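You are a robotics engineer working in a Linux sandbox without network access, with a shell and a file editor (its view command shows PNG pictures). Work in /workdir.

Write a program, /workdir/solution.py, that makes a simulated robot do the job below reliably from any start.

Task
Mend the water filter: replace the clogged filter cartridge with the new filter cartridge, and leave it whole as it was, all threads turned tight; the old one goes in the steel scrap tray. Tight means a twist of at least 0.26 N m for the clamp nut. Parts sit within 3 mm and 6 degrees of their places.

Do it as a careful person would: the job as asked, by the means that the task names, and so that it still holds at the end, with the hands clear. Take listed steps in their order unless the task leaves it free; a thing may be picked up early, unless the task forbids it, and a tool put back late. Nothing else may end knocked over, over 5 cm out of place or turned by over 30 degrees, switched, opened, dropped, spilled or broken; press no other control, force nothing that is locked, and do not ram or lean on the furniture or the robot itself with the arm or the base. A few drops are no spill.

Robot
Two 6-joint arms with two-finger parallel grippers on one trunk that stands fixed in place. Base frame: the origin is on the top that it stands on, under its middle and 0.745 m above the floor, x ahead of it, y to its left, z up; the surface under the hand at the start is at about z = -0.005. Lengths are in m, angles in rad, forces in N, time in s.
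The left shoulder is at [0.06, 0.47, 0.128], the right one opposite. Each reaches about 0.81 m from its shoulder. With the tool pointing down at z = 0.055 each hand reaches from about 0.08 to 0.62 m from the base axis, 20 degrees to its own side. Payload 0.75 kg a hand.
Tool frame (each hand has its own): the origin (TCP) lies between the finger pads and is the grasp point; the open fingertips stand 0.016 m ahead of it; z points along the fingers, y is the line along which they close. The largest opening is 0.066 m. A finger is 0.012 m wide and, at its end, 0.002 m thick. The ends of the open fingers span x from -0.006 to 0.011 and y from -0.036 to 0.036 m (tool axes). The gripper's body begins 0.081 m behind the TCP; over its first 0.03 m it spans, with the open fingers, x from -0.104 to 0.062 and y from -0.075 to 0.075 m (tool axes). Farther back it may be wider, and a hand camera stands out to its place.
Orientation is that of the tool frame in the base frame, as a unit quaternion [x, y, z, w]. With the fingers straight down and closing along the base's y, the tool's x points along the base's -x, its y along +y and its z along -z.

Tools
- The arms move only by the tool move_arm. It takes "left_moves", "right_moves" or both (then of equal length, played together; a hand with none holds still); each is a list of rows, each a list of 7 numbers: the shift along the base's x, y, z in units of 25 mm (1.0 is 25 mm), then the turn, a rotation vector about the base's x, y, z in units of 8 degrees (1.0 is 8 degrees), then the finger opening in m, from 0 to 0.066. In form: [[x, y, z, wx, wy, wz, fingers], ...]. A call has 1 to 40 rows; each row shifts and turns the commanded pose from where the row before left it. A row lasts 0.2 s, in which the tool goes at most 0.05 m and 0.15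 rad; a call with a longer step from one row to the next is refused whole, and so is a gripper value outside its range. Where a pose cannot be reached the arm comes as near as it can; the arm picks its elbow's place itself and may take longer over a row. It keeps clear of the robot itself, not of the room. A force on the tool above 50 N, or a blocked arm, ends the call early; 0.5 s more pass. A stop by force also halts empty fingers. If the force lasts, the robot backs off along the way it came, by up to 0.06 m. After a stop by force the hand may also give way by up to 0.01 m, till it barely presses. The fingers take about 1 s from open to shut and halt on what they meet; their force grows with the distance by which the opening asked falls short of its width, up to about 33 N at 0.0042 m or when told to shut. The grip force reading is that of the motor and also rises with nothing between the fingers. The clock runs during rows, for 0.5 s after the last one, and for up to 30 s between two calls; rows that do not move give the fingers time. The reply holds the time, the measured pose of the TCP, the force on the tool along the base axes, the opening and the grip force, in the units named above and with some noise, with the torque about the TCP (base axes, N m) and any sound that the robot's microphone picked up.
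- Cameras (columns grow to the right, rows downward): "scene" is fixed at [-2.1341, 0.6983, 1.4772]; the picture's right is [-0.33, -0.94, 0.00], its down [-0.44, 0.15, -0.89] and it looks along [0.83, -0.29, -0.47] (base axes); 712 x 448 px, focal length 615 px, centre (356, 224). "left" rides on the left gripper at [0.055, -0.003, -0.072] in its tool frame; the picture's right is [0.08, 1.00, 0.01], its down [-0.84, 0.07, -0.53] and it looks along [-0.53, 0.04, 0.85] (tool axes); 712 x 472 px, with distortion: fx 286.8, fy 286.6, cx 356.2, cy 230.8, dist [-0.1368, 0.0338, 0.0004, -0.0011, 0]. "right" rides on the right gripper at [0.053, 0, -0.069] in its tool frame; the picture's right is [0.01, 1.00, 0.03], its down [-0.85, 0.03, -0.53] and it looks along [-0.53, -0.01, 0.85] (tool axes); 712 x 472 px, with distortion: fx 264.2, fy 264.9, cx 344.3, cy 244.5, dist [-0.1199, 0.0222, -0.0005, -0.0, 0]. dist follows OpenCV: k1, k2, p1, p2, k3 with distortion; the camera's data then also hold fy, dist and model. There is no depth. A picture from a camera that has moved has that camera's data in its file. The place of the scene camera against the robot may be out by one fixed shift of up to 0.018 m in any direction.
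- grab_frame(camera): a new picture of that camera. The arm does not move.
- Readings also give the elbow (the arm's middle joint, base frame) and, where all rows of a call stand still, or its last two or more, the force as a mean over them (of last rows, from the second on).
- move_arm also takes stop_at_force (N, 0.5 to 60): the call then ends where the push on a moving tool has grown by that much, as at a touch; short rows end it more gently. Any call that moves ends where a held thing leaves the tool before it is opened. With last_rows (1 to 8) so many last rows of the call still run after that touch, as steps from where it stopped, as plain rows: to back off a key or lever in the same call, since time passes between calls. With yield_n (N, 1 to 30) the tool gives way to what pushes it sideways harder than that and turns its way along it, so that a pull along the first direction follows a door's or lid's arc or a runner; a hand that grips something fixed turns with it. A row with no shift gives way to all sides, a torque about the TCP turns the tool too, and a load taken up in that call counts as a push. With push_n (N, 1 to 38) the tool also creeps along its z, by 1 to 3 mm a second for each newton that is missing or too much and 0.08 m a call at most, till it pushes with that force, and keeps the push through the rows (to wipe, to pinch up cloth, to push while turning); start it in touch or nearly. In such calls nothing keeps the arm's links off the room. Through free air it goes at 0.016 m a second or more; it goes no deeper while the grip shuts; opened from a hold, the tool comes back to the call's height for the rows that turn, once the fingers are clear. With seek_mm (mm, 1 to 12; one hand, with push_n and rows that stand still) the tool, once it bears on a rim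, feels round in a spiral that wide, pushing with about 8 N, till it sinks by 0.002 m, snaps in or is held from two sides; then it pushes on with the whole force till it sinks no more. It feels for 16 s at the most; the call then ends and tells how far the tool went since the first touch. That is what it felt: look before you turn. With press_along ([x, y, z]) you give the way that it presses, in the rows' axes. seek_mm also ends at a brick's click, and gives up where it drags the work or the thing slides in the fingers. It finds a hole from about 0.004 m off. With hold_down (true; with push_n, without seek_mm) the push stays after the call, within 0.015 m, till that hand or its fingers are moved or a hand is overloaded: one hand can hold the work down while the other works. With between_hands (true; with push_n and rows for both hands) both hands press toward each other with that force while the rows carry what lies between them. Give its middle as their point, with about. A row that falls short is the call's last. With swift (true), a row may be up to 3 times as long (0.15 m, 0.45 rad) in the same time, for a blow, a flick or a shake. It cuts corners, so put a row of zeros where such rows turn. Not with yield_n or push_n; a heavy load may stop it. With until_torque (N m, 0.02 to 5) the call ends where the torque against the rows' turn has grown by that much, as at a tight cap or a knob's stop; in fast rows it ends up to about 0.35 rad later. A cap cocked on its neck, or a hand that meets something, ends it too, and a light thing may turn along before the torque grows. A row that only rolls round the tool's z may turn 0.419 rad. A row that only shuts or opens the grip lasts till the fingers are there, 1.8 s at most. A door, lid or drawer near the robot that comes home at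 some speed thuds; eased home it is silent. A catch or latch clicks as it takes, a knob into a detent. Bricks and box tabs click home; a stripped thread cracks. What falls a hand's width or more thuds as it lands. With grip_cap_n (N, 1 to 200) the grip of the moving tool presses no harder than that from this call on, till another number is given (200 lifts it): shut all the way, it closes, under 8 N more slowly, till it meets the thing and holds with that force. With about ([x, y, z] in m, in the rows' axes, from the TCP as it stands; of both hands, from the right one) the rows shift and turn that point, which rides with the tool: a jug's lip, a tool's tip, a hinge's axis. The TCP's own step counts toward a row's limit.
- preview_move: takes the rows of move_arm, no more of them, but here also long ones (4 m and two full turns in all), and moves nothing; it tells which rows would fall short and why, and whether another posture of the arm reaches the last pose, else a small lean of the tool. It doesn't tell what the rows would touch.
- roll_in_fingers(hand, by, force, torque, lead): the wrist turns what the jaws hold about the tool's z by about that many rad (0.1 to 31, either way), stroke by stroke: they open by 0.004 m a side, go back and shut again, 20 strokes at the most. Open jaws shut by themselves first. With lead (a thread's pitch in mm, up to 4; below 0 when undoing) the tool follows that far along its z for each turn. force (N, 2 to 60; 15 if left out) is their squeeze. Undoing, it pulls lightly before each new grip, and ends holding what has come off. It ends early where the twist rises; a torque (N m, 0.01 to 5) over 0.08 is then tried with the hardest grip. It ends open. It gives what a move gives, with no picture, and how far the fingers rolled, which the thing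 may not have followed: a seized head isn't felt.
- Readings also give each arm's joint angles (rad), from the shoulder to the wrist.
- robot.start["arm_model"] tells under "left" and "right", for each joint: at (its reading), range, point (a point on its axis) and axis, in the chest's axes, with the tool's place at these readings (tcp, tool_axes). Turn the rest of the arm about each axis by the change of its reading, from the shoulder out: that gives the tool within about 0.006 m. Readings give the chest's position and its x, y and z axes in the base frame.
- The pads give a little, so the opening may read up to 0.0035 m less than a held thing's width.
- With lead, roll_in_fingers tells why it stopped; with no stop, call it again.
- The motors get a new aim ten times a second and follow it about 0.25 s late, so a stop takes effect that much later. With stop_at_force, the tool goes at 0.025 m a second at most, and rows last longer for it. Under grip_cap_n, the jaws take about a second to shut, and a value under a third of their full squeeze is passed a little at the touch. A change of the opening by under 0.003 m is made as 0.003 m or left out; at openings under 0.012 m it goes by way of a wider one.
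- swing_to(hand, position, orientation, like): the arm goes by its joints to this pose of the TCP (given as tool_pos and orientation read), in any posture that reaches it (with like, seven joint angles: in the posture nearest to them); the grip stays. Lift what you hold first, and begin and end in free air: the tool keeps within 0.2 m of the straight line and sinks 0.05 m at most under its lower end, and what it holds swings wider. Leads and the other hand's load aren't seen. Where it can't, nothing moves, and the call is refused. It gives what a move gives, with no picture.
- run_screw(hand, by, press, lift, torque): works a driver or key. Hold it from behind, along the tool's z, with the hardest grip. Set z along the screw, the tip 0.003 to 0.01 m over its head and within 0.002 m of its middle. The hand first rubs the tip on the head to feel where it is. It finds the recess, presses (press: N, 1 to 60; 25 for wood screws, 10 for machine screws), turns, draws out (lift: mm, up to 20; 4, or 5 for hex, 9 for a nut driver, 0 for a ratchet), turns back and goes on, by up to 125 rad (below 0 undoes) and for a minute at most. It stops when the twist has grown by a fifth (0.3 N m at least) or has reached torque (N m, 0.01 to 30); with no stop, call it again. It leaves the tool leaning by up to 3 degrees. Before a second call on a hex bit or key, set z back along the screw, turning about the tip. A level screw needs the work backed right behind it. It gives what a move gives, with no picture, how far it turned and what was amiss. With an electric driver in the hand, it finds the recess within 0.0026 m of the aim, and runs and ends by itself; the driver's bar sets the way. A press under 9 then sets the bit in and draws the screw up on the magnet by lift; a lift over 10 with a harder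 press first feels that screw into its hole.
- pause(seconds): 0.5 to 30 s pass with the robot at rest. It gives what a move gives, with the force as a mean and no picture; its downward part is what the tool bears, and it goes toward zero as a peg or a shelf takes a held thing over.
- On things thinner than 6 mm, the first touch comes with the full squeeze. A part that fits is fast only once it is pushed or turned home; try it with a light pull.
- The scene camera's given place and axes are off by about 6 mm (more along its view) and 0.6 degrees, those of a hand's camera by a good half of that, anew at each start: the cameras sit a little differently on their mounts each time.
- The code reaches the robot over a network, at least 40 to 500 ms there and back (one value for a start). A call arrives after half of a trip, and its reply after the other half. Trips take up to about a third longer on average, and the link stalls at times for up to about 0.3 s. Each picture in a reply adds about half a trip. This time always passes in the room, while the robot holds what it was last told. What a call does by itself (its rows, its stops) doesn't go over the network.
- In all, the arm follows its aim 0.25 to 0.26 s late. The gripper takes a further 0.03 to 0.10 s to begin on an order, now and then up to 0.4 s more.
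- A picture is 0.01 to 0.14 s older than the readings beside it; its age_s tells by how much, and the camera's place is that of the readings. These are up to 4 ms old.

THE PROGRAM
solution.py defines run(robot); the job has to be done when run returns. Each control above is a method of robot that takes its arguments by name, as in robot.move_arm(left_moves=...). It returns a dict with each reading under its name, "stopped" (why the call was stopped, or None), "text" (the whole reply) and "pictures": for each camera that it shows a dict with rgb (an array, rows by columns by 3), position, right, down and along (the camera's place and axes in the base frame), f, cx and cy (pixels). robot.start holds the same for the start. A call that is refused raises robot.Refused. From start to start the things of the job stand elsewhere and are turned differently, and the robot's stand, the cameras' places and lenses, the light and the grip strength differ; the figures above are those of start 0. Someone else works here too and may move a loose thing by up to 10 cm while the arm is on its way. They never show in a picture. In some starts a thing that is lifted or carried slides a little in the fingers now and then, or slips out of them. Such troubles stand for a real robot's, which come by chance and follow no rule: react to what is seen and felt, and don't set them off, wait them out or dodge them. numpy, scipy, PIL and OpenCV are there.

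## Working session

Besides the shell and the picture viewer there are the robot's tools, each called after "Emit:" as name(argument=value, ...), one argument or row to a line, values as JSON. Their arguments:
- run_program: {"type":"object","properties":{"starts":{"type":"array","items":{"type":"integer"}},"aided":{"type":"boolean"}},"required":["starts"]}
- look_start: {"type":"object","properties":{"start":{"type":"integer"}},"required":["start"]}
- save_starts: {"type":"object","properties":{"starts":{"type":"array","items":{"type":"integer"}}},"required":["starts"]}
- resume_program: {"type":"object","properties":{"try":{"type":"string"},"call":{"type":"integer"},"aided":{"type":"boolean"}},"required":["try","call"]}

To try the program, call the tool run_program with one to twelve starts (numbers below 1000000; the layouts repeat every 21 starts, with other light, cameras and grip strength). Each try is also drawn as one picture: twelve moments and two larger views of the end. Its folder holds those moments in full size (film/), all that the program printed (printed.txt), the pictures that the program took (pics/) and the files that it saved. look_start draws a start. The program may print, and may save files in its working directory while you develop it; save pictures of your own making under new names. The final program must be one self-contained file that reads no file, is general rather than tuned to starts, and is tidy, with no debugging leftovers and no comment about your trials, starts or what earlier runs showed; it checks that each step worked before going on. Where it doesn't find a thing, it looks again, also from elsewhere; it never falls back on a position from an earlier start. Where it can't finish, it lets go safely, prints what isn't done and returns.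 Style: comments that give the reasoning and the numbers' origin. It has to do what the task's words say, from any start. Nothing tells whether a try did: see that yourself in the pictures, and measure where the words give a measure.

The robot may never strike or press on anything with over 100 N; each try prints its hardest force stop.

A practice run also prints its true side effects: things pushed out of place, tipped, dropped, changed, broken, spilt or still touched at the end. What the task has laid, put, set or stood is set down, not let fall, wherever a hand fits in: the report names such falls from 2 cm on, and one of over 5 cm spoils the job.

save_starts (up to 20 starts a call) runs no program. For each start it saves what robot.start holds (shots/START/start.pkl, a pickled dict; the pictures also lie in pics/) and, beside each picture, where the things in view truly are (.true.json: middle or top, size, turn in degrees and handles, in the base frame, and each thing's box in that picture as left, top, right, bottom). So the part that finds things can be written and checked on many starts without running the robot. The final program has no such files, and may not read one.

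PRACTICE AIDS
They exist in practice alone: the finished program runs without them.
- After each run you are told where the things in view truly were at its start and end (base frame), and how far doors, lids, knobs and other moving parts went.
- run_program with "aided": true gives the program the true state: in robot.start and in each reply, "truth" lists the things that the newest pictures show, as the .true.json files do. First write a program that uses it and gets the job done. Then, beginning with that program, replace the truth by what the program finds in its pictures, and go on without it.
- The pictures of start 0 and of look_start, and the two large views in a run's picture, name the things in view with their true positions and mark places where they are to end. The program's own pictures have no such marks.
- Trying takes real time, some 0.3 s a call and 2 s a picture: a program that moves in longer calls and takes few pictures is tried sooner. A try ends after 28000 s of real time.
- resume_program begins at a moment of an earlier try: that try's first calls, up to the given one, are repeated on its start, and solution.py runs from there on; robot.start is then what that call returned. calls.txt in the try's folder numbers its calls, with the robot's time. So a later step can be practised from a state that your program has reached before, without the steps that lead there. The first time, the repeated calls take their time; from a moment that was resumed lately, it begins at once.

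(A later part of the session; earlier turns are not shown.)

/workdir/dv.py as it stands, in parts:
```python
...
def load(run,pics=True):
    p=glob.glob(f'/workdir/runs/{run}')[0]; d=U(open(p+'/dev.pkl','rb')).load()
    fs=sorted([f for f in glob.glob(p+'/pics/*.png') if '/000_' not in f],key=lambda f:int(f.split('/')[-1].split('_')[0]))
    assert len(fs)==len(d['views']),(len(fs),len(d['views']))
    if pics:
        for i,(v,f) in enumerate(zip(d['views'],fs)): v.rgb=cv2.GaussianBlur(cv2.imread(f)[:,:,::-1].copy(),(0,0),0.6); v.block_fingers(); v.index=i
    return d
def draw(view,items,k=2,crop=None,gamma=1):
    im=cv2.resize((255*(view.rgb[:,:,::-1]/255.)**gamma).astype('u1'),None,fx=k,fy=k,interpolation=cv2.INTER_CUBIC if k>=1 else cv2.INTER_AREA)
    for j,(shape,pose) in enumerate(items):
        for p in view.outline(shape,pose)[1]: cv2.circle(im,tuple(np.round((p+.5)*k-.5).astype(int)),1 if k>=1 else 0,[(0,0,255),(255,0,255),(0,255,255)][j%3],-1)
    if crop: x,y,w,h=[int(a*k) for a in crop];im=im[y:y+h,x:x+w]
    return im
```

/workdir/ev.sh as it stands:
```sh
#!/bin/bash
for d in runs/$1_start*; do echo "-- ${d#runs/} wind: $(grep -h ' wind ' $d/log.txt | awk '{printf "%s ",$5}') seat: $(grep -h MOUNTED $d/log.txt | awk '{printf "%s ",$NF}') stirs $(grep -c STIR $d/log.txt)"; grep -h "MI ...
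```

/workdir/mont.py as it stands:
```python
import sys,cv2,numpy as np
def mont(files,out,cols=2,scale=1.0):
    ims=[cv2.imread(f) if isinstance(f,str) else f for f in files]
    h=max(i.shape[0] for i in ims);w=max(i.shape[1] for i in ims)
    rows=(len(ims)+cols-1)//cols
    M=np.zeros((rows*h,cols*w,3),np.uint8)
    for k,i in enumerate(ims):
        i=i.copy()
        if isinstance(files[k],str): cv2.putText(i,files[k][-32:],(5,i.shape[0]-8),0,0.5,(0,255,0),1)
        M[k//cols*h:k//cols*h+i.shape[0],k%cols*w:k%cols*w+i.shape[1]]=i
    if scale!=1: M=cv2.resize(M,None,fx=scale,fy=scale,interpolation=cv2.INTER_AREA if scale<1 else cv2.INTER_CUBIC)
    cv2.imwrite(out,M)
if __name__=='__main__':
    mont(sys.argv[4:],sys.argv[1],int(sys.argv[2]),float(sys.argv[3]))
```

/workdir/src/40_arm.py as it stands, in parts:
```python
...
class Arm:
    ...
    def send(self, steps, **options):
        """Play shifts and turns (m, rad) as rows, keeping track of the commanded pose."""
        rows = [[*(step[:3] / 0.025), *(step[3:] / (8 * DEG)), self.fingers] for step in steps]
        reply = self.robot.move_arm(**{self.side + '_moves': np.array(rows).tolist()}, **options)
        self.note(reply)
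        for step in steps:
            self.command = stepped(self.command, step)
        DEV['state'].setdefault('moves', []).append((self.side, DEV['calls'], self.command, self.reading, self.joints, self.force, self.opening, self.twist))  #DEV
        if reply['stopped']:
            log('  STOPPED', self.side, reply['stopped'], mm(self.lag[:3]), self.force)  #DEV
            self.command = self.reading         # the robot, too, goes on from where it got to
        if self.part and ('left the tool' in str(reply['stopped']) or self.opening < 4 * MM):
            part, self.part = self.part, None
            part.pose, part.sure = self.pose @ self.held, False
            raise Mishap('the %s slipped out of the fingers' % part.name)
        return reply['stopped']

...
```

Emit:
run_program(
  starts=[0,1,3,7,8,11],
  aided=true,
)

```text
start 0: the program ran to its end; ended at 601 s after 326 calls; force stops 0; side effects: cool bowl was dropped, not set down; picture: runs/012_start0/film.png
truly, at the start (base frame, m): filter cartridge middle [0.059, -0.102, 0.024], turned 166.0 degrees; baffle disc middle [0.19, 0.074, 0.108], turned -83.0 degrees; filter bowl middle [0.19, 0.074, 0.083], turned -83.0 degrees; sealing collar middle [0.19, 0.074, 0.13], turned -83.0 degrees; clamp nut middle [0.19, 0.074, 0.148], turned -101.0 degrees; clogged filter cartridge middle [0.19, 0.074, 0.071], turned -83.0 degrees; steel scrap tray top [0.331, -0.188, -0.001], turned 95.0 degrees; mousse bottle middle [0.219, 0.224, 0.075], turned 11.0 degrees; steel scrap tray middle [0.331, -0.188, 0.011], turned 95.0 degrees
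truly, at the end (base frame, m): filter cartridge middle [0.059, -0.102, 0.024], turned 166.0 degrees; baffle disc middle [0.19, 0.074, 0.108], turned -84.0 degrees; filter bowl middle [0.263, 0.172, 0.024], turned -120.0 degrees; sealing collar middle [0.409, 0.144, 0.002], turned -169.0 degrees; clamp nut middle [0.348, 0.186, 0.005], turned 84.0 degrees; clogged filter cartridge middle [0.19, 0.074, 0.071], turned -84.0 degrees; steel scrap tray top [0.331, -0.188, -0.001], turned 95.0 degrees; mousse bottle middle [0.219, 0.224, 0.075], turned 11.0 degrees; steel scrap tray middle [0.331, -0.188, 0.011], turned 95.0 degrees
Stopped because the fingers did not get round the filter bowl. Not done: take off the filter bowl; take off the baffle disc; put the clogged cartridge in the tray; fit the new cartridge; fit the baffle disc; fit the filter bowl; fit the sealing collar; turn the clamp nut tight.

start 1: the program ran to its end; ended at 501 s after 286 calls; force stops 0; side effects: none; picture: runs/012_start1/film.png
truly, at the start (base frame, m): filter cartridge middle [0.31, 0.006, 0.025], turned -33.0 degrees; baffle disc middle [0.155, 0.098, 0.102], turned -84.0 degrees; filter bowl middle [0.155, 0.098, 0.079], turned -84.0 degrees; clamp nut middle [0.155, 0.098, 0.137], turned -84.0 degrees; clogged filter cartridge middle [0.155, 0.098, 0.069], turned -84.0 degrees; steel scrap tray top [0.175, -0.184, 0.004], turned 138.0 degrees; steel scrap tray middle [0.175, -0.184, 0.015], turned 138.0 degrees; leaflet middle [0.433, -0.393, 0.124], turned -75.0 degrees
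truly, at the end (base frame, m): filter cartridge middle [0.31, 0.006, 0.025], turned -33.0 degrees; baffle disc middle [0.155, 0.098, 0.102], turned -84.0 degrees; filter bowl middle [0.024, -0.225, 0.036], turned 44.0 degrees; sealing collar middle [0.289, 0.195, 0.005], turned -28.0 degrees; clamp nut middle [0.232, 0.219, 0.009], turned 109.0 degrees; clogged filter cartridge middle [0.155, 0.098, 0.069], turned -84.0 degrees; steel scrap tray top [0.175, -0.184, 0.004], turned 138.0 degrees; leaflet middle [0.433, -0.393, 0.124], turned -75.0 degrees; steel scrap tray middle [0.175, -0.184, 0.015], turned 138.0 degrees
Stopped because there is no room to put the filter bowl down. Not done: take off the filter bowl; take off the baffle disc; put the clogged cartridge in the tray; fit the new cartridge; fit the baffle disc; fit the filter bowl; fit the sealing collar; turn the clamp nut tight.

start 3: the program ran to its end; ended at 410 s after 170 calls; force stops 0; side effects: none; picture: runs/012_start3/film.png
truly, at the start (base frame, m): filter cartridge middle [0.087, 0.089, 0.018], turned 171.0 degrees; baffle disc middle [0.172, 0.167, 0.1], turned -95.0 degrees; filter bowl middle [0.172, 0.167, 0.075], turned -95.0 degrees; clamp nut middle [0.172, 0.167, 0.139], turned 38.0 degrees; clogged filter cartridge middle [0.172, 0.167, 0.064], turned -95.0 degrees; steel scrap tray top [0.024, -0.263, -0.005], turned -77.0 degrees; washing-up liquid middle [0.314, 0.285, 0.103], turned 89.0 degrees; leaflet middle [0.381, -0.394, 0.133], turned -90.0 degrees
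truly, at the end (base frame, m): filter cartridge middle [0.087, 0.089, 0.018], turned 171.0 degrees; baffle disc middle [0.172, 0.167, 0.1], turned -95.0 degrees; filter bowl middle [0.172, 0.167, 0.075], turned -95.0 degrees; sealing collar middle [0.172, 0.167, 0.12], turned -95.0 degrees; clamp nut middle [0.423, -0.236, 0.01], turned -111.0 degrees; clogged filter cartridge middle [0.172, 0.167, 0.064], turned -95.0 degrees; steel scrap tray top [0.024, -0.263, -0.005], turned -77.0 degrees; washing-up liquid middle [0.314, 0.285, 0.103], turned 89.0 degrees; leaflet middle [0.381, -0.394, 0.133], turned -90.0 degrees; steel scrap tray middle [0.024, -0.263, 0.006], turned -77.0 degrees
Stopped because the clamp nut was not found. Not done: take off the clamp nut; take off the sealing collar; take off the filter bowl; take off the baffle disc; put the clogged cartridge in the tray; fit the new cartridge; fit the baffle disc; fit the filter bowl; fit the sealing collar; turn the clamp nut tight.

start 7: the program ran to its end; ended at 812 s after 393 calls; force stops 5, the hardest at 65 N; side effects: cool disc was dropped, not set down; picture: runs/012_start7/film.png
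truly, at the start (base frame, m): filter cartridge middle [0.182, -0.17, 0.025], turned 83.0 degrees; baffle disc middle [0.208, 0.102, 0.111], turned -96.0 degrees; filter bowl middle [0.208, 0.102, 0.085], turned -96.0 degrees; sealing collar middle [0.208, 0.102, 0.133], turned -96.0 degrees; clamp nut middle [0.208, 0.102, 0.152], turned 49.0 degrees; clogged filter cartridge middle [0.208, 0.102, 0.074], turned -96.0 degrees; steel scrap tray top [0.216, -0.341, -0.001], turned -110.0 degrees; strip box middle [0.432, 0.153, 0.095], turned 20.0 degrees; after-wax oil bottle middle [0.317, 0.279, 0.049], turned 47.0 degrees; steel scrap tray middle [0.216, -0.341, 0.009], turned -110.0 degrees; leaflet middle [0.4, -0.498, 0.133], turned -95.0 degrees
truly, at the end (base frame, m): filter cartridge middle [0.182, -0.17, 0.025], turned 83.0 degrees; baffle disc middle [0.355, 0.176, 0.004], turned 87.0 degrees; filter bowl middle [0.266, 0.223, 0.036], turned -15.0 degrees; sealing collar middle [0.188, 0.264, 0.002], turned 8.0 degrees; clamp nut middle [0.128, 0.223, 0.006], turned -142.0 degrees; clogged filter cartridge middle [0.208, 0.101, 0.074], turned -96.0 degrees; steel scrap tray top [0.216, -0.341, -0.001], turned -110.0 degrees; after-wax oil bottle middle [0.318, 0.28, 0.049], turned 47.0 degrees; steel scrap tray middle [0.216, -0.341, 0.009], turned -110.0 degrees; strip box middle [0.432, 0.153, 0.095], turned 20.0 degrees; leaflet middle [0.4, -0.498, 0.133], turned -95.0 degrees
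Stopped because the left hand was stopped: stopped in row 18 (left hand): the force on the tool passed its limit at 64 N (the readings are from after the stop); the commanded pose is now the measured one. Not done: take off the baffle disc; put the clogged cartridge in the tray; fit the new cartridge; fit the baffle disc; fit the filter bowl; fit the sealing collar; turn the clamp nut tight.

start 8: the program ran to its end; ended at 994 s after 544 calls; force stops 0; side effects: cool disc was dropped, not set down; picture: runs/012_start8/film.png
truly, at the start (base frame, m): filter cartridge middle [0.182, -0.064, 0.025], turned 60.0 degrees; baffle disc middle [0.122, 0.112, 0.103], turned -83.0 degrees; filter bowl middle [0.122, 0.112, 0.079], turned -83.0 degrees; sealing collar middle [0.122, 0.112, 0.122], turned -83.0 degrees; clamp nut middle [0.122, 0.112, 0.139], turned 26.0 degrees; clogged filter cartridge middle [0.122, 0.112, 0.069], turned -83.0 degrees; steel scrap tray top [0.054, -0.173, 0.002], turned -72.0 degrees; polish remover pump middle [0.244, -0.214, 0.073], turned 139.0 degrees; steel scrap tray middle [0.054, -0.173, 0.014], turned -72.0 degrees; leaflet middle [0.442, -0.362, 0.136], turned -103.0 degrees
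truly, at the end (base frame, m): filter cartridge middle [0.182, -0.064, 0.025], turned 60.0 degrees; baffle disc middle [0.203, 0.183, 0.006], turned 170.0 degrees; filter bowl middle [0.18, 0.257, 0.035], turned -178.0 degrees; sealing collar middle [0.287, 0.2, 0.005], turned -23.0 degrees; clamp nut middle [0.237, 0.231, 0.008], turned 94.0 degrees; clogged filter cartridge middle [0.122, 0.112, 0.069], turned -83.0 degrees; steel scrap tray top [0.054, -0.173, 0.002], turned -72.0 degrees; polish remover pump middle [0.244, -0.214, 0.073], turned 139.0 degrees; leaflet middle [0.442, -0.362, 0.136], turned -103.0 degrees; steel scrap tray middle [0.054, -0.173, 0.014], turned -72.0 degrees
Stopped because the fingers did not get round the baffle disc. Not done: take off the baffle disc; put the clogged cartridge in the tray; fit the new cartridge; fit the baffle disc; fit the filter bowl; fit the sealing collar; turn the clamp nut tight.

start 11: the program ran to its end; ended at 1890 s after 783 calls; force stops 5, the hardest at 68 N; side effects: cool bowl on the floor; picture: runs/012_start11/film.png
truly, at the start (base frame, m): filter cartridge middle [0.122, 0.027, 0.022], turned 82.0 degrees; baffle disc middle [0.23, 0.121, 0.104], turned -97.0 degrees; filter bowl middle [0.23, 0.121, 0.079], turned -97.0 degrees; sealing collar middle [0.23, 0.121, 0.124], turned -97.0 degrees; clamp nut middle [0.23, 0.121, 0.14], turned -96.0 degrees; clogged filter cartridge middle [0.23, 0.121, 0.068], turned -97.0 degrees; steel scrap tray top [0.123, -0.153, -0.001], turned 99.0 degrees; leaflet middle [0.399, -0.475, 0.125], turned -105.0 degrees
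truly, at the end (base frame, m): filter cartridge middle [0.122, 0.027, 0.022], turned 82.0 degrees; baffle disc middle [0.23, 0.121, 0.104], turned -97.0 degrees; sealing collar middle [0.265, 0.246, 0.001], turned -143.0 degrees; clamp nut middle [0.459, 0.045, 0.005], turned 13.0 degrees; clogged filter cartridge middle [0.23, 0.121, 0.068], turned -97.0 degrees; steel scrap tray top [0.123, -0.153, -0.001], turned 99.0 degrees; leaflet middle [0.388, -0.453, 0.125], turned -126.0 degrees; steel scrap tray middle [0.123, -0.153, 0.011], turned 99.0 degrees
Stopped because the right hand was stopped: stopped in row 21 (right hand): the force on the tool passed its limit at 61 N (the readings are from after the stop); the commanded pose is now the measured one. Not done: take off the filter bowl; take off the baffle disc; put the clogged cartridge in the tray; fit the new cartridge; fit the baffle disc; fit the filter bowl; fit the sealing collar; turn the clamp nut tight.
```

```bash
cd /workdir && ./ev.sh 012 140 15 | sed 's/slipped out of the fingers/SLIP/; s/MISHAP the //'
```

```text
-- 012_start0 wind:  seat:  stirs 0
[96 v22] clamp nut SLIP
[123 v27] PASS clamp nut -177 0.77 [-2. -0.7 -2.5] [-1. 0.6 1.7] [ 0.932 -0.051 1.834 1.719 0.703 -1.874] [ 0.848 -0.201 1.977 1.777 0.705 -
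[207 v36] sealing collar SLIP
[211 v37] NOTSEEN sealing collar 0.32 [305.2 109.4 185.6] moved [-1.9 0.4 3. ] tilt 29.1 UNSURE centre [301.9 109.3 191.5] 
[217 v40] SEARCH sealing collar 1 14 1.98 [390.2 88.9 4.7] 0 
[267 v46] filter bowl SLIP
[280 v48] fingers did not get round the filter bowl
[291 v49] fingers did not get round the filter bowl
[301 v50] fingers did not get round the filter bowl
[312 v51] fingers did not get round the filter bowl
[323 v52] fingers did not get round the filter bowl
-- 012_start1 wind:  seat:  stirs 0
[103 v22] clamp nut SLIP
[107 v23] NOTSEEN clamp nut 0.01 [241.1 230.1 170.8] moved [4. 2.5 2.9] tilt 34.0 UNSURE centre [237.4 226.4 178.6] clamp nut [0.442, 0.168,
[113 v26] SEARCH clamp nut 1 14 1.4 [441.9 176.4 9.6] 0 clamp nut [0.442, 0.168, 0.009] tilt 0 yaw 59.0
[158 v32] sealing collar SLIP
[210 v39] filter bowl SLIP
[214 v40] NOTSEEN filter bowl 0.12 [153.5 230.2 163.7] moved [ 1.4 -2.5 0.3] tilt 16.7 UNSURE centre [163.3 226.5 198.5] filter bowl [0.046,
[220 v43] SEARCH filter bowl 1 14 1.47 [ 36.2 287.5 10.5] 90 filter bowl [0.046, 0.289, 0.027] tilt 90 yaw -118.0
[247 v48] PASS filter bowl 91 0.58 [-6.1 3.3 1.1] [0.8 1. 1.5] [1.031 0.12 1.154 0.41 1.194 2.599] [ 0.911 -0.042 1.258 0.466 1.267 0.883]
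-- 012_start11 wind:  seat:  stirs 0
[90 v22] clamp nut SLIP
[94 v23] NOTSEEN clamp nut 0.01 [318.4 161.1 188. ] moved [ 3.5 -0.8 -1.1] tilt 31.0 UNSURE centre [322.8 163.7 196.5] clamp nut [0.399, 0.1
[100 v26] SEARCH clamp nut 1 14 2.18 [401.5 105.6 7.7] 1 clamp nut [0.399, 0.115, 0.005] tilt 0 yaw 174.0
[151 v32] sealing collar SLIP
[155 v33] NOTSEEN sealing collar 0.12 [250.1 168.2 175.6] moved [ 1.2 -0.1 -0.5] tilt 27.6 UNSURE centre [247.4 167. 181.3] 
[196 v53] SEARCH sealing collar 4 6 1.32 [162.1 -25.5 10. ] 89 
[198 v54] NOTSEEN sealing collar 0.45 [161.3 -29.8 -1.3] moved [ -0.9 2.1 -11. ] tilt 87.1 UNSURE centre [161.3 -23.4 -1. ] 
[228 v69] SEARCH sealing collar 4 11 1.32 [159.3 -24.3 6.5] 89 
[230 v70] NOTSEEN sealing collar 0.53 [158.8 -28.4 -6.1] moved [ -0.3 2.3 -12.3] tilt 87.8 UNSURE centre [159. -22. -5.8] 
[244 v77] SEARCH sealing collar 2 13 1.37 [237.5 -39.7 10.2] 88 
[246 v78] NOTSEEN sealing collar 0.22 [237.5 -40.7 -10.7] moved [ 0.1 5.4 -20.5] tilt 86.8 UNSURE centre [237.6 -34.3 -10.3] 
[264 v87] SEARCH sealing collar 3 14 1.32 [168.5 -27.8 21.1] 90 
[266 v88] NOTSEEN sealing collar 0.48 [169.3 -36.7 27.1] moved [ 0.7 -2.5 6. ] tilt 90.5 UNSURE centre [169.2 -30.3 27.1] 
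[309 v108] SEARCH sealing collar 2 0 0.98 [ 184.3 -187.3 8.6] 91 
[312 v109] NOTSEEN sealing collar 0.21 [ 173.4 -187.1 18.7] moved [-4.5 0.3 9.7] tilt 93.4 UNSURE centre [ 179.8 -187. 18.3] 
-- 012_start3 wind:  seat:  stirs 0
[79 v36] SEARCH scrap tray 1 0 1.18 [ 33.3 -263.3 6.8] 0 steel scrap tray [0.024, -0.263, 0.006] tilt 0 yaw -77.0
[79 v36] SEARCH new cartridge 0 14 4.67 [87.2 87. 21. ] 0 filter cartridge [0.087, 0.089, 0.018] tilt 0 yaw 171.0 | clogged filter cartridge
[128 v39] clamp nut SLIP
[132 v40] NOTSEEN clamp nut 0.0 [347.4 159.2 176.5] moved [0. 0. 0.] tilt 14.1 UNSURE centre [345.2 160.4 186.2] clamp nut [0.423, -0.236, 0
-- 012_start7 wind:  seat:  stirs 0
[97 v22] clamp nut SLIP
[101 v23] NOTSEEN clamp nut 0.24 [123.2 232.4 181.8] moved [ 2.1 -0.8 -3.6] tilt 34.4 UNSURE centre [128.5 229.5 190.6] clamp nut [0.085, 0.
[107 v26] SEARCH clamp nut 1 14 1.97 [ 87.1 300.4 8.6] 1 clamp nut [0.085, 0.301, 0.006] tilt 0 yaw -14.0
[155 v32] sealing collar SLIP
[159 v33] NOTSEEN sealing collar 0.01 [194.4 231.6 205.9] moved [-3.9 1.8 0.4] tilt 39.3 UNSURE centre [193.6 227.3 211.2] sealing collar [0
[165 v36] SEARCH sealing collar 1 14 1.9 [177.1 399.2 1.6] 1 sealing collar [0.175, 0.4, 0.002] tilt 0 yaw 149.0
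[242 v46] filter bowl SLIP
[248 v48] NOTSEEN filter bowl 0.16 [237.8 131.6 57.1] moved [-0.9 -1.2 -6.7] tilt 87.9 UNSURE centre [196.9 132.1 58.6] filter bowl [0.262, 
[254 v51] SEARCH filter bowl 1 14 1.35 [265.1 343.9 21.4] 90 filter bowl [0.262, 0.346, 0.026] tilt 90 yaw 7.0
[280 v55] PASS filter bowl 90 0.71 [ 1.7 -1.7 -1.8] [-0.7 -0.2 -0.5] [0.997 0.131 1.155 0.408 1.22 2.656] [0.913 0.005 1.152 0.487 1.262 0.8
[367 v64] baffle disc SLIP
[371 v65] NOTSEEN baffle disc 0.16 [300.7 203.8 216.9] moved [ 1.4 -0.3 -2.9] tilt 31.2 UNSURE centre [305.1 203.9 224.2] baffle disc [0.355
[377 v68] SEARCH baffle disc 1 14 2.08 [354.9 172.6 4.6] 1 baffle disc [0.355, 0.176, 0.004] tilt 0 yaw 87.0
[378 v68] left hand was stopped: stopped in row 24 (left hand): the force on the tool passed its limit at 65 N (the readings are 
[381 v68] left hand was stopped: stopped in row 19 (left hand): the force on the tool passed its limit at 65 N (the readings are 
-- 012_start8 wind:  seat:  stirs 0
[103 v22] clamp nut SLIP
[107 v23] NOTSEEN clamp nut 0.07 [180.9 172.1 184.6] moved [-1.4 -0.1 -0.8] tilt 22.3 UNSURE centre [177.8 170.2 193.4] clamp nut [0.358, 0.
[113 v26] SEARCH clamp nut 1 14 1.4 [360.4 103.7 9. ] 0 clamp nut [0.358, 0.103, 0.008] tilt 0 yaw 94.0
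[159 v32] sealing collar SLIP
[163 v33] NOTSEEN sealing collar 0.14 [300.2 203.7 168.3] moved [ 1.4 -1. -9.9] tilt 35.1 UNSURE centre [296.7 203.4 173.4] sealing collar [
[169 v36] SEARCH sealing collar 1 14 1.71 [362.9 217.5 9.8] 90 sealing collar [0.36, 0.219, 0.011] tilt 90 yaw 80.0
[194 v40] PASS sealing collar -90 0.86 [-1.6 0.4 1. ] [-0. -0. -0.] [ 1.03 0.12 1.182 0.391 1.189 -0.536] [0.962 0.033 1.211 0.464 1.223 1.0
[274 v49] filter bowl SLIP
[280 v51] NOTSEEN filter bowl 0.15 [130. 246.6 33.4] moved [-3.1 1.7 2.6] tilt 93.6 UNSURE centre [134. 210.2 31.1] filter bowl [0.223, 0.34
[286 v54] SEARCH filter bowl 1 14 1.49 [224.8 347.3 24.9] 90 filter bowl [0.223, 0.348, 0.026] tilt 90 yaw 119.0
[303 v56] filter bowl SLIP
[307 v57] NOTSEEN filter bowl 0.08 [185.3 333.5 199.6] moved [-1.2 0.3 -1.9] tilt 90.6 UNSURE centre [217.9 350.6 199.2] filter bowl [0.274,
[313 v60] SEARCH filter bowl 1 14 2.16 [277.1 533.1 22.1] 89 filter bowl [0.274, 0.531, 0.026] tilt 90 yaw 124.0
[339 v63] right hand cannot reach [0.262 0.093 0.259]
[346 v64] SHORT right [-0.4 -0.1 25.5] [ 0.2446 -0.3261 0.9667] [-3.1 -2.9 -3.9]
```

```bash
cd /workdir && grep -A12 "MISHAP the filter bowl slipped" runs/012_start0/log.txt | cut -c1-170; echo; grep -A9 "SEARCH filter bowl" runs/012_start8/log.txt | cut -c1-150 | head -24; echo;  grep -B5 -m1 "MISHAP the fingers did not get round the baffle" runs/012_start8/log.txt | cut -c1-190; grep -A1 "SEARCH baffle" runs/012_start7/log.txt | cut -c1-150; cat > mv.py <<'E'
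# mv.py cols zoom run:idx[:x,y,w,h] ...
import sys,dv,cv2
from mont import mont
D={}; ims=[]
for a in sys.argv[3:]:
    r,i,*c=a.split(':'); d=D.setdefault(r,None) or dv.load(r); D[r]=d; v=d['views'][int(i)]
    im=dv.draw(v,v.fits[-2:],float(sys.argv[2]),[int(x) for x in c[0].split(',')] if c else None,0.75).copy(); cv2.putText(im,r[4:]+' '+i,(5,15),0,0.5,(0,255,0),1); ims.append(im)
mont(ims,'v/a.png',int(sys.argv[1]))
E
n=$(grep -m1 "MISHAP the fingers did not get round the baffle" runs/012_start8/log.txt | sed 's/.* v\([0-9]*\)\].*/\1/'); python mv.py 3 0.75 012_start0:48 012_start8:55 012_start8:$n 012_start7:67 012_start11:34 012_start11:35
```

```text
[267 505s v46] MISHAP the filter bowl slipped out of the fingers
[267 505s v46] ===== park ['filter bowl']
[269 509s v46]   travel left [276.  166.8 320.1] 0 cost 0.00 height 0.320
[271 511s v47]   spot filter bowl 0.82 [225.3 183.9  31.6] moved [ -15.8   -0.5 -194.4] tilt 91.4 UNSURE centre [260.8 166.3  30.6] filter bowl [0.263, 0.172, 0.024] tilt
[271 511s v47]   travel left [254.  169.7 107.5] 154 cost 0.18 height 0.320
[273 520s v48]   spot filter bowl 0.95 [230.1 187.8  27.2] moved [ 3.5  1.4 -3.8] tilt 90.6 UNSURE centre [264.3 167.7  26.8] filter bowl [0.263, 0.172, 0.024] tilt 90 ya
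[276 525s v48]   trim 3 [-0.   0.4 -2. ] [-0.1  0.1 -1.3] lag [ 2.1 -3.5 -7.7]
[280 530s v48]   sink 4 [ -0.3   0.7 -36.8] [ 0.4  0.1 -0. ] lag [ 2.2 -3.  -8.3] pressed 9.3 [ 0.6 -1.7 11.2]
[280 530s v48] MISHAP the fingers did not get round the filter bowl
[280 530s v48] ===== park ['filter bowl']
[282 533s v48]   travel left [257.7 171.6 103.1] 150 cost 0.25 height 0.139
[284 535s v49]   spot filter bowl 0.92 [230.6 187.9  27. ] moved [0.4 0.  0. ] tilt 90.2 UNSURE centre [264.7 167.8  26.8] filter bowl [0.263, 0.172, 0.024] tilt 90 yaw -
[287 540s v49]   trim 3 [-0.3  0.1 -1.7] [-0.2  0.1 -0.2] lag [ 1.1 -4.3 -8.2]

[286 516s v54]   SEARCH filter bowl 1 14 1.49 [224.8 347.3  24.9] 90 filter bowl [0.223, 0.348, 0.026] tilt 90 yaw 119.0
[286 516s v54]   travel left [221.9 345.7  98.8] 29 cost 0.02 height 0.299
[288 527s v55]   spot filter bowl 1.02 [192.6 329.2  26.3] moved [-0.1 -0.1  1.4] tilt 89.9 UNSURE centre [224.6 347.2  26.3] filter bowl [0.223, 0.34
[290 530s v55]   trim 2 [-0.6 -0.5 -2.1] [-0.1  0.1 -0.1] lag [ 1.3 -3.4 -2. ]
[299 540s v55]   sink 9 [-0.5 -0.4  0.5] [-0.3  0.  -0. ] lag [ 1.1 -3.  -2.3] pressed 0.4 [ 0.3 -0.6  2.7]
[300 542s v55]   grip filter bowl -1.7
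[302 543s v56]   held filter bowl 1.07 [ 32.2   0.3 -57.8] change [ 0.2  0.3 -0.2] tilt [-57.3   0.1] open -1.7
[302 543s v56]   travel left [220. 290. 350.] 0 cost 0.43 height 0.350
[303 546s v56]    > move_arm stopped in row 6 (left hand): the held thing left the tool; the commanded pose is now the measured one {'heard': 'thud'}
[303 546s v56]   STOPPED left stopped in row 6 (left hand): the held thing left the tool; the commanded pose is now the measured one [  2.9 -60.  143.
--
[313 562s v60]   SEARCH filter bowl 1 14 2.16 [277.1 533.1  22.1] 89 filter bowl [0.274, 0.531, 0.026] tilt 90 yaw 124.0
[313 562s v60]   travel left [274.4 531.4  96.2] 33 cost 23.86 height 0.298
[315 571s v61]   spot filter bowl 0.72 [245.9 510.5  27.3] moved [-1.1 -1.7  2.5] tilt 94.3 UNSURE centre [276.  531.4  24.6] filter bowl [0.274, 0.53
[317 574s v61]   trim 2 [-0.1 -0.9 -1.6] [ 0.2 -0.1 -0.2] lag [ 1.5  2.5 -1.9]
[326 584s v61]   sink 9 [-0.6  0.4  0.8] [-0.1  0.  -0.1] lag [ 0.9  2.2 -1.9] pressed 0.2 [0.8 0.  2.7]
[327 586s v61]   grip filter bowl -2.0
[329 588s v62]   held filter bowl 1.03 [ 33.8  -0.4 -59.3] change [ 2.  -0.4  0.8] tilt [-57.3  -0.1] open -2.0
[329 588s v62]   travel left [220. 290. 350.] 0 cost 27.14 height 0.350
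[330 593s v62]   travel right [ 220. -290.  350.] 0 cost 0.00 height 0.355
[331 595s v62]   travel right [ 220. -290.  350.] 0 cost 0.00 height 0.356

[464 851s v76]   spot baffle disc 1.0 [204.9 182.1  14.1] moved [  -8.3  -14.5 -186.7] tilt 180.0 UNSURE centre [204.9 182.1   6.4] baffle disc [0.203, 0.183, 0.006] tilt 180 yaw 170.0
[464 851s v76]   travel left [204.9 184.1  60.1] 90 cost 0.98 height 0.291
[466 856s v77]   spot baffle disc 0.92 [204.8 183.   12.9] moved [-0.2  0.9 -1.2] tilt 179.9 UNSURE centre [204.8 183.    5.2] baffle disc [0.203, 0.183, 0.006] tilt 180 yaw 170.0
[470 868s v77]   trim 3 [-0.9  0.2 -1.1] [0.1 0.4 0. ] lag [-2.5  1.3 -3.1]
[474 872s v77]   sink 4 [-3.5 -0.3 -9.6] [ 0.4  0.2 -0.5] lag [-9.   0.4 -5.4] pressed 6.9 [ 4.9 -0.2  9.6]
[474 872s v77] MISHAP the fingers did not get round the baffle disc
[377 758s v68]   SEARCH baffle disc 1 14 2.08 [354.9 172.6   4.6] 1 baffle disc [0.355, 0.176, 0.004] tilt 0 yaw 87.0
[377 758s v68]   travel left [353.  173.2  59.2] 165 cost 30.46 height 0.343
```

View /workdir/v/a.png

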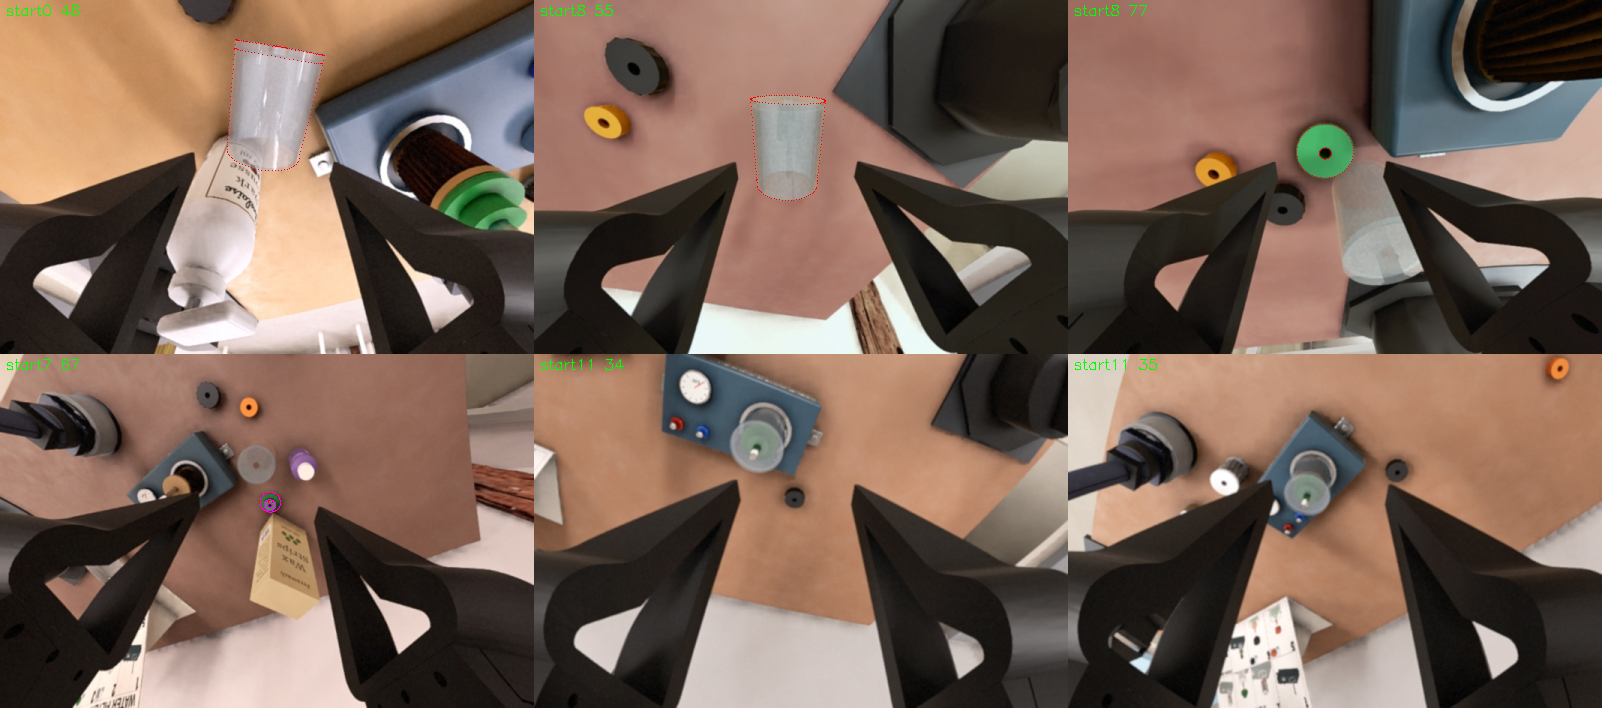

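```bash
cd /workdir && grep "MISHAP\|SEARCH\|SHORT\|PASS\|UNSURE" runs/012_start11/log.txt | sed 's/ [0-9]*s v/ v/; s/  */ /g' | tail -n +18 | cut -c1-160 | head -14; grep -h "spot sealing collar" runs/009*/log.txt | sed 's/.*tilt [0-9.]* //' | awk 'NR%4==2' | tr '\n' ' '; echo; grep -h "spot clogged" runs/009*/log.txt | sed 's/.*tilt [0-9.]* //' | awk 'NR%3==2' | tr '\n' ' '; python mv.py 4 1.3 012_start11:54:200,60,300,250 012_start11:78:200,60,300,250 012_start3:20:200,20,300,250 012_start3:21:200,20,300,250; grep "leads" runs/012_start3/log.txt | head -3 | cut -c1-150
```

```text
[312 v109] NOTSEEN sealing collar 0.21 [ 173.4 -187.1 18.7] moved [-4.5 0.3 9.7] tilt 93.4 UNSURE centre [ 179.8 -187. 18.3] 
[332 v119] SEARCH sealing collar 3 13 1.37 [236.4 -35.6 12.6] 90 
[334 v120] NOTSEEN sealing collar 0.43 [237.6 -38.6 -6.1] moved [ 1.3 3.4 -18.6] tilt 89.0 UNSURE centre [237.7 -32.2 -6. ] 
[353 v129] SEARCH sealing collar 3 14 1.33 [436.5 436.8 4. ] 0 
[355 v130] spot sealing collar 0.96 [437.2 436.7 -3. ] moved [ 0.7 -0. -0.6] tilt 0.2 UNSURE centre [437.2 436.7 3.4] 
[404 v135] MISHAP the filter bowl slipped out of the fingers
[408 v136] NOTSEEN filter bowl 0.02 [336.5 216.5 159.5] moved [ 0.5 -1. 0.2] tilt 19.3 UNSURE centre [323.9 216.3 195.5] filter bowl [0.799, 0.987, -0.716] tilt
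[455 v159] SEARCH filter bowl 3 0 1.0 [ 132.6 -140.5 23.7] 90 filter bowl [0.799, 0.987, -0.716] tilt 90 yaw -64.0
[457 v160] NOTSEEN filter bowl 0.4 [ 93.6 -145.6 23.5] moved [-1.1 0.7 -0.7] tilt 90.9 UNSURE centre [ 131.4 -139.8 22.9] filter bowl [0.799, 0.987, -0.716] til
[506 v183] SEARCH filter bowl 3 0 1.09 [246.6 103.8 71.1] 92 filter bowl [0.799, 0.987, -0.716] tilt 90 yaw -64.0
[508 v184] NOTSEEN filter bowl 0.22 [284.6 100.9 70.2] moved [-0.1 -0.6 0.8] tilt 87.6 UNSURE centre [246.5 103.2 71.9] filter bowl [0.799, 0.987, -0.716] tilt 
[549 v204] SEARCH filter bowl 2 0 0.92 [ 133.7 -147.1 33.7] 91 filter bowl [0.799, 0.987, -0.716] tilt 90 yaw -64.0
[551 v205] NOTSEEN filter bowl 0.25 [ 95.3 -153.3 33.4] moved [-0.6 -0.5 -1.7] tilt 92.1 UNSURE centre [ 133.1 -147.7 32. ] filter bowl [0.799, 0.987, -0.716] t
[600 v228] SEARCH filter bowl 3 0 0.97 [246.7 109.8 64.6] 88 filter bowl [0.799, 0.987, -0.716] tilt 90 yaw -64.0
[254. 151.  35.] [226. 119.  51.] [137.  67.  16.] [240. 136.  15.] [211. 139.  21.] [186. 110.  29.] [156.   91.   32.5] [172.  78.  32.] [219.  85.   5.] [227. 158.  34.] 
[242. 171.  95.] [91. 62. 39.] [163.  106.5  66. ] [191.  118.   71.5] [210.  145.   87.5] [147.5 114.   63. ] [171. 138.  77.] [157. 113.  64.] [218.5 230.  232. ] [188.5 199.  194. ] [144. 106.  52.] [123.  87.  44.] [163.  96.  61.] [146.  95.  51.] [76. 46. 35.] [180. 135.  82.] [42 92s v19]     leads [(1.18, [33.3, -263.3, 6.8], 0), (0.81, [-94.1, -384.1, 6.9], 0)]
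[49 125s v22]     leads [(1.18, [33.3, -263.3, 6.8], 0), (0.81, [-94.1, -384.1, 6.9], 0)]
[52 137s v23]     leads [(1.18, [33.3, -263.3, 6.8], 0), (0.81, [-94.1, -384.1, 6.9], 0)]
```

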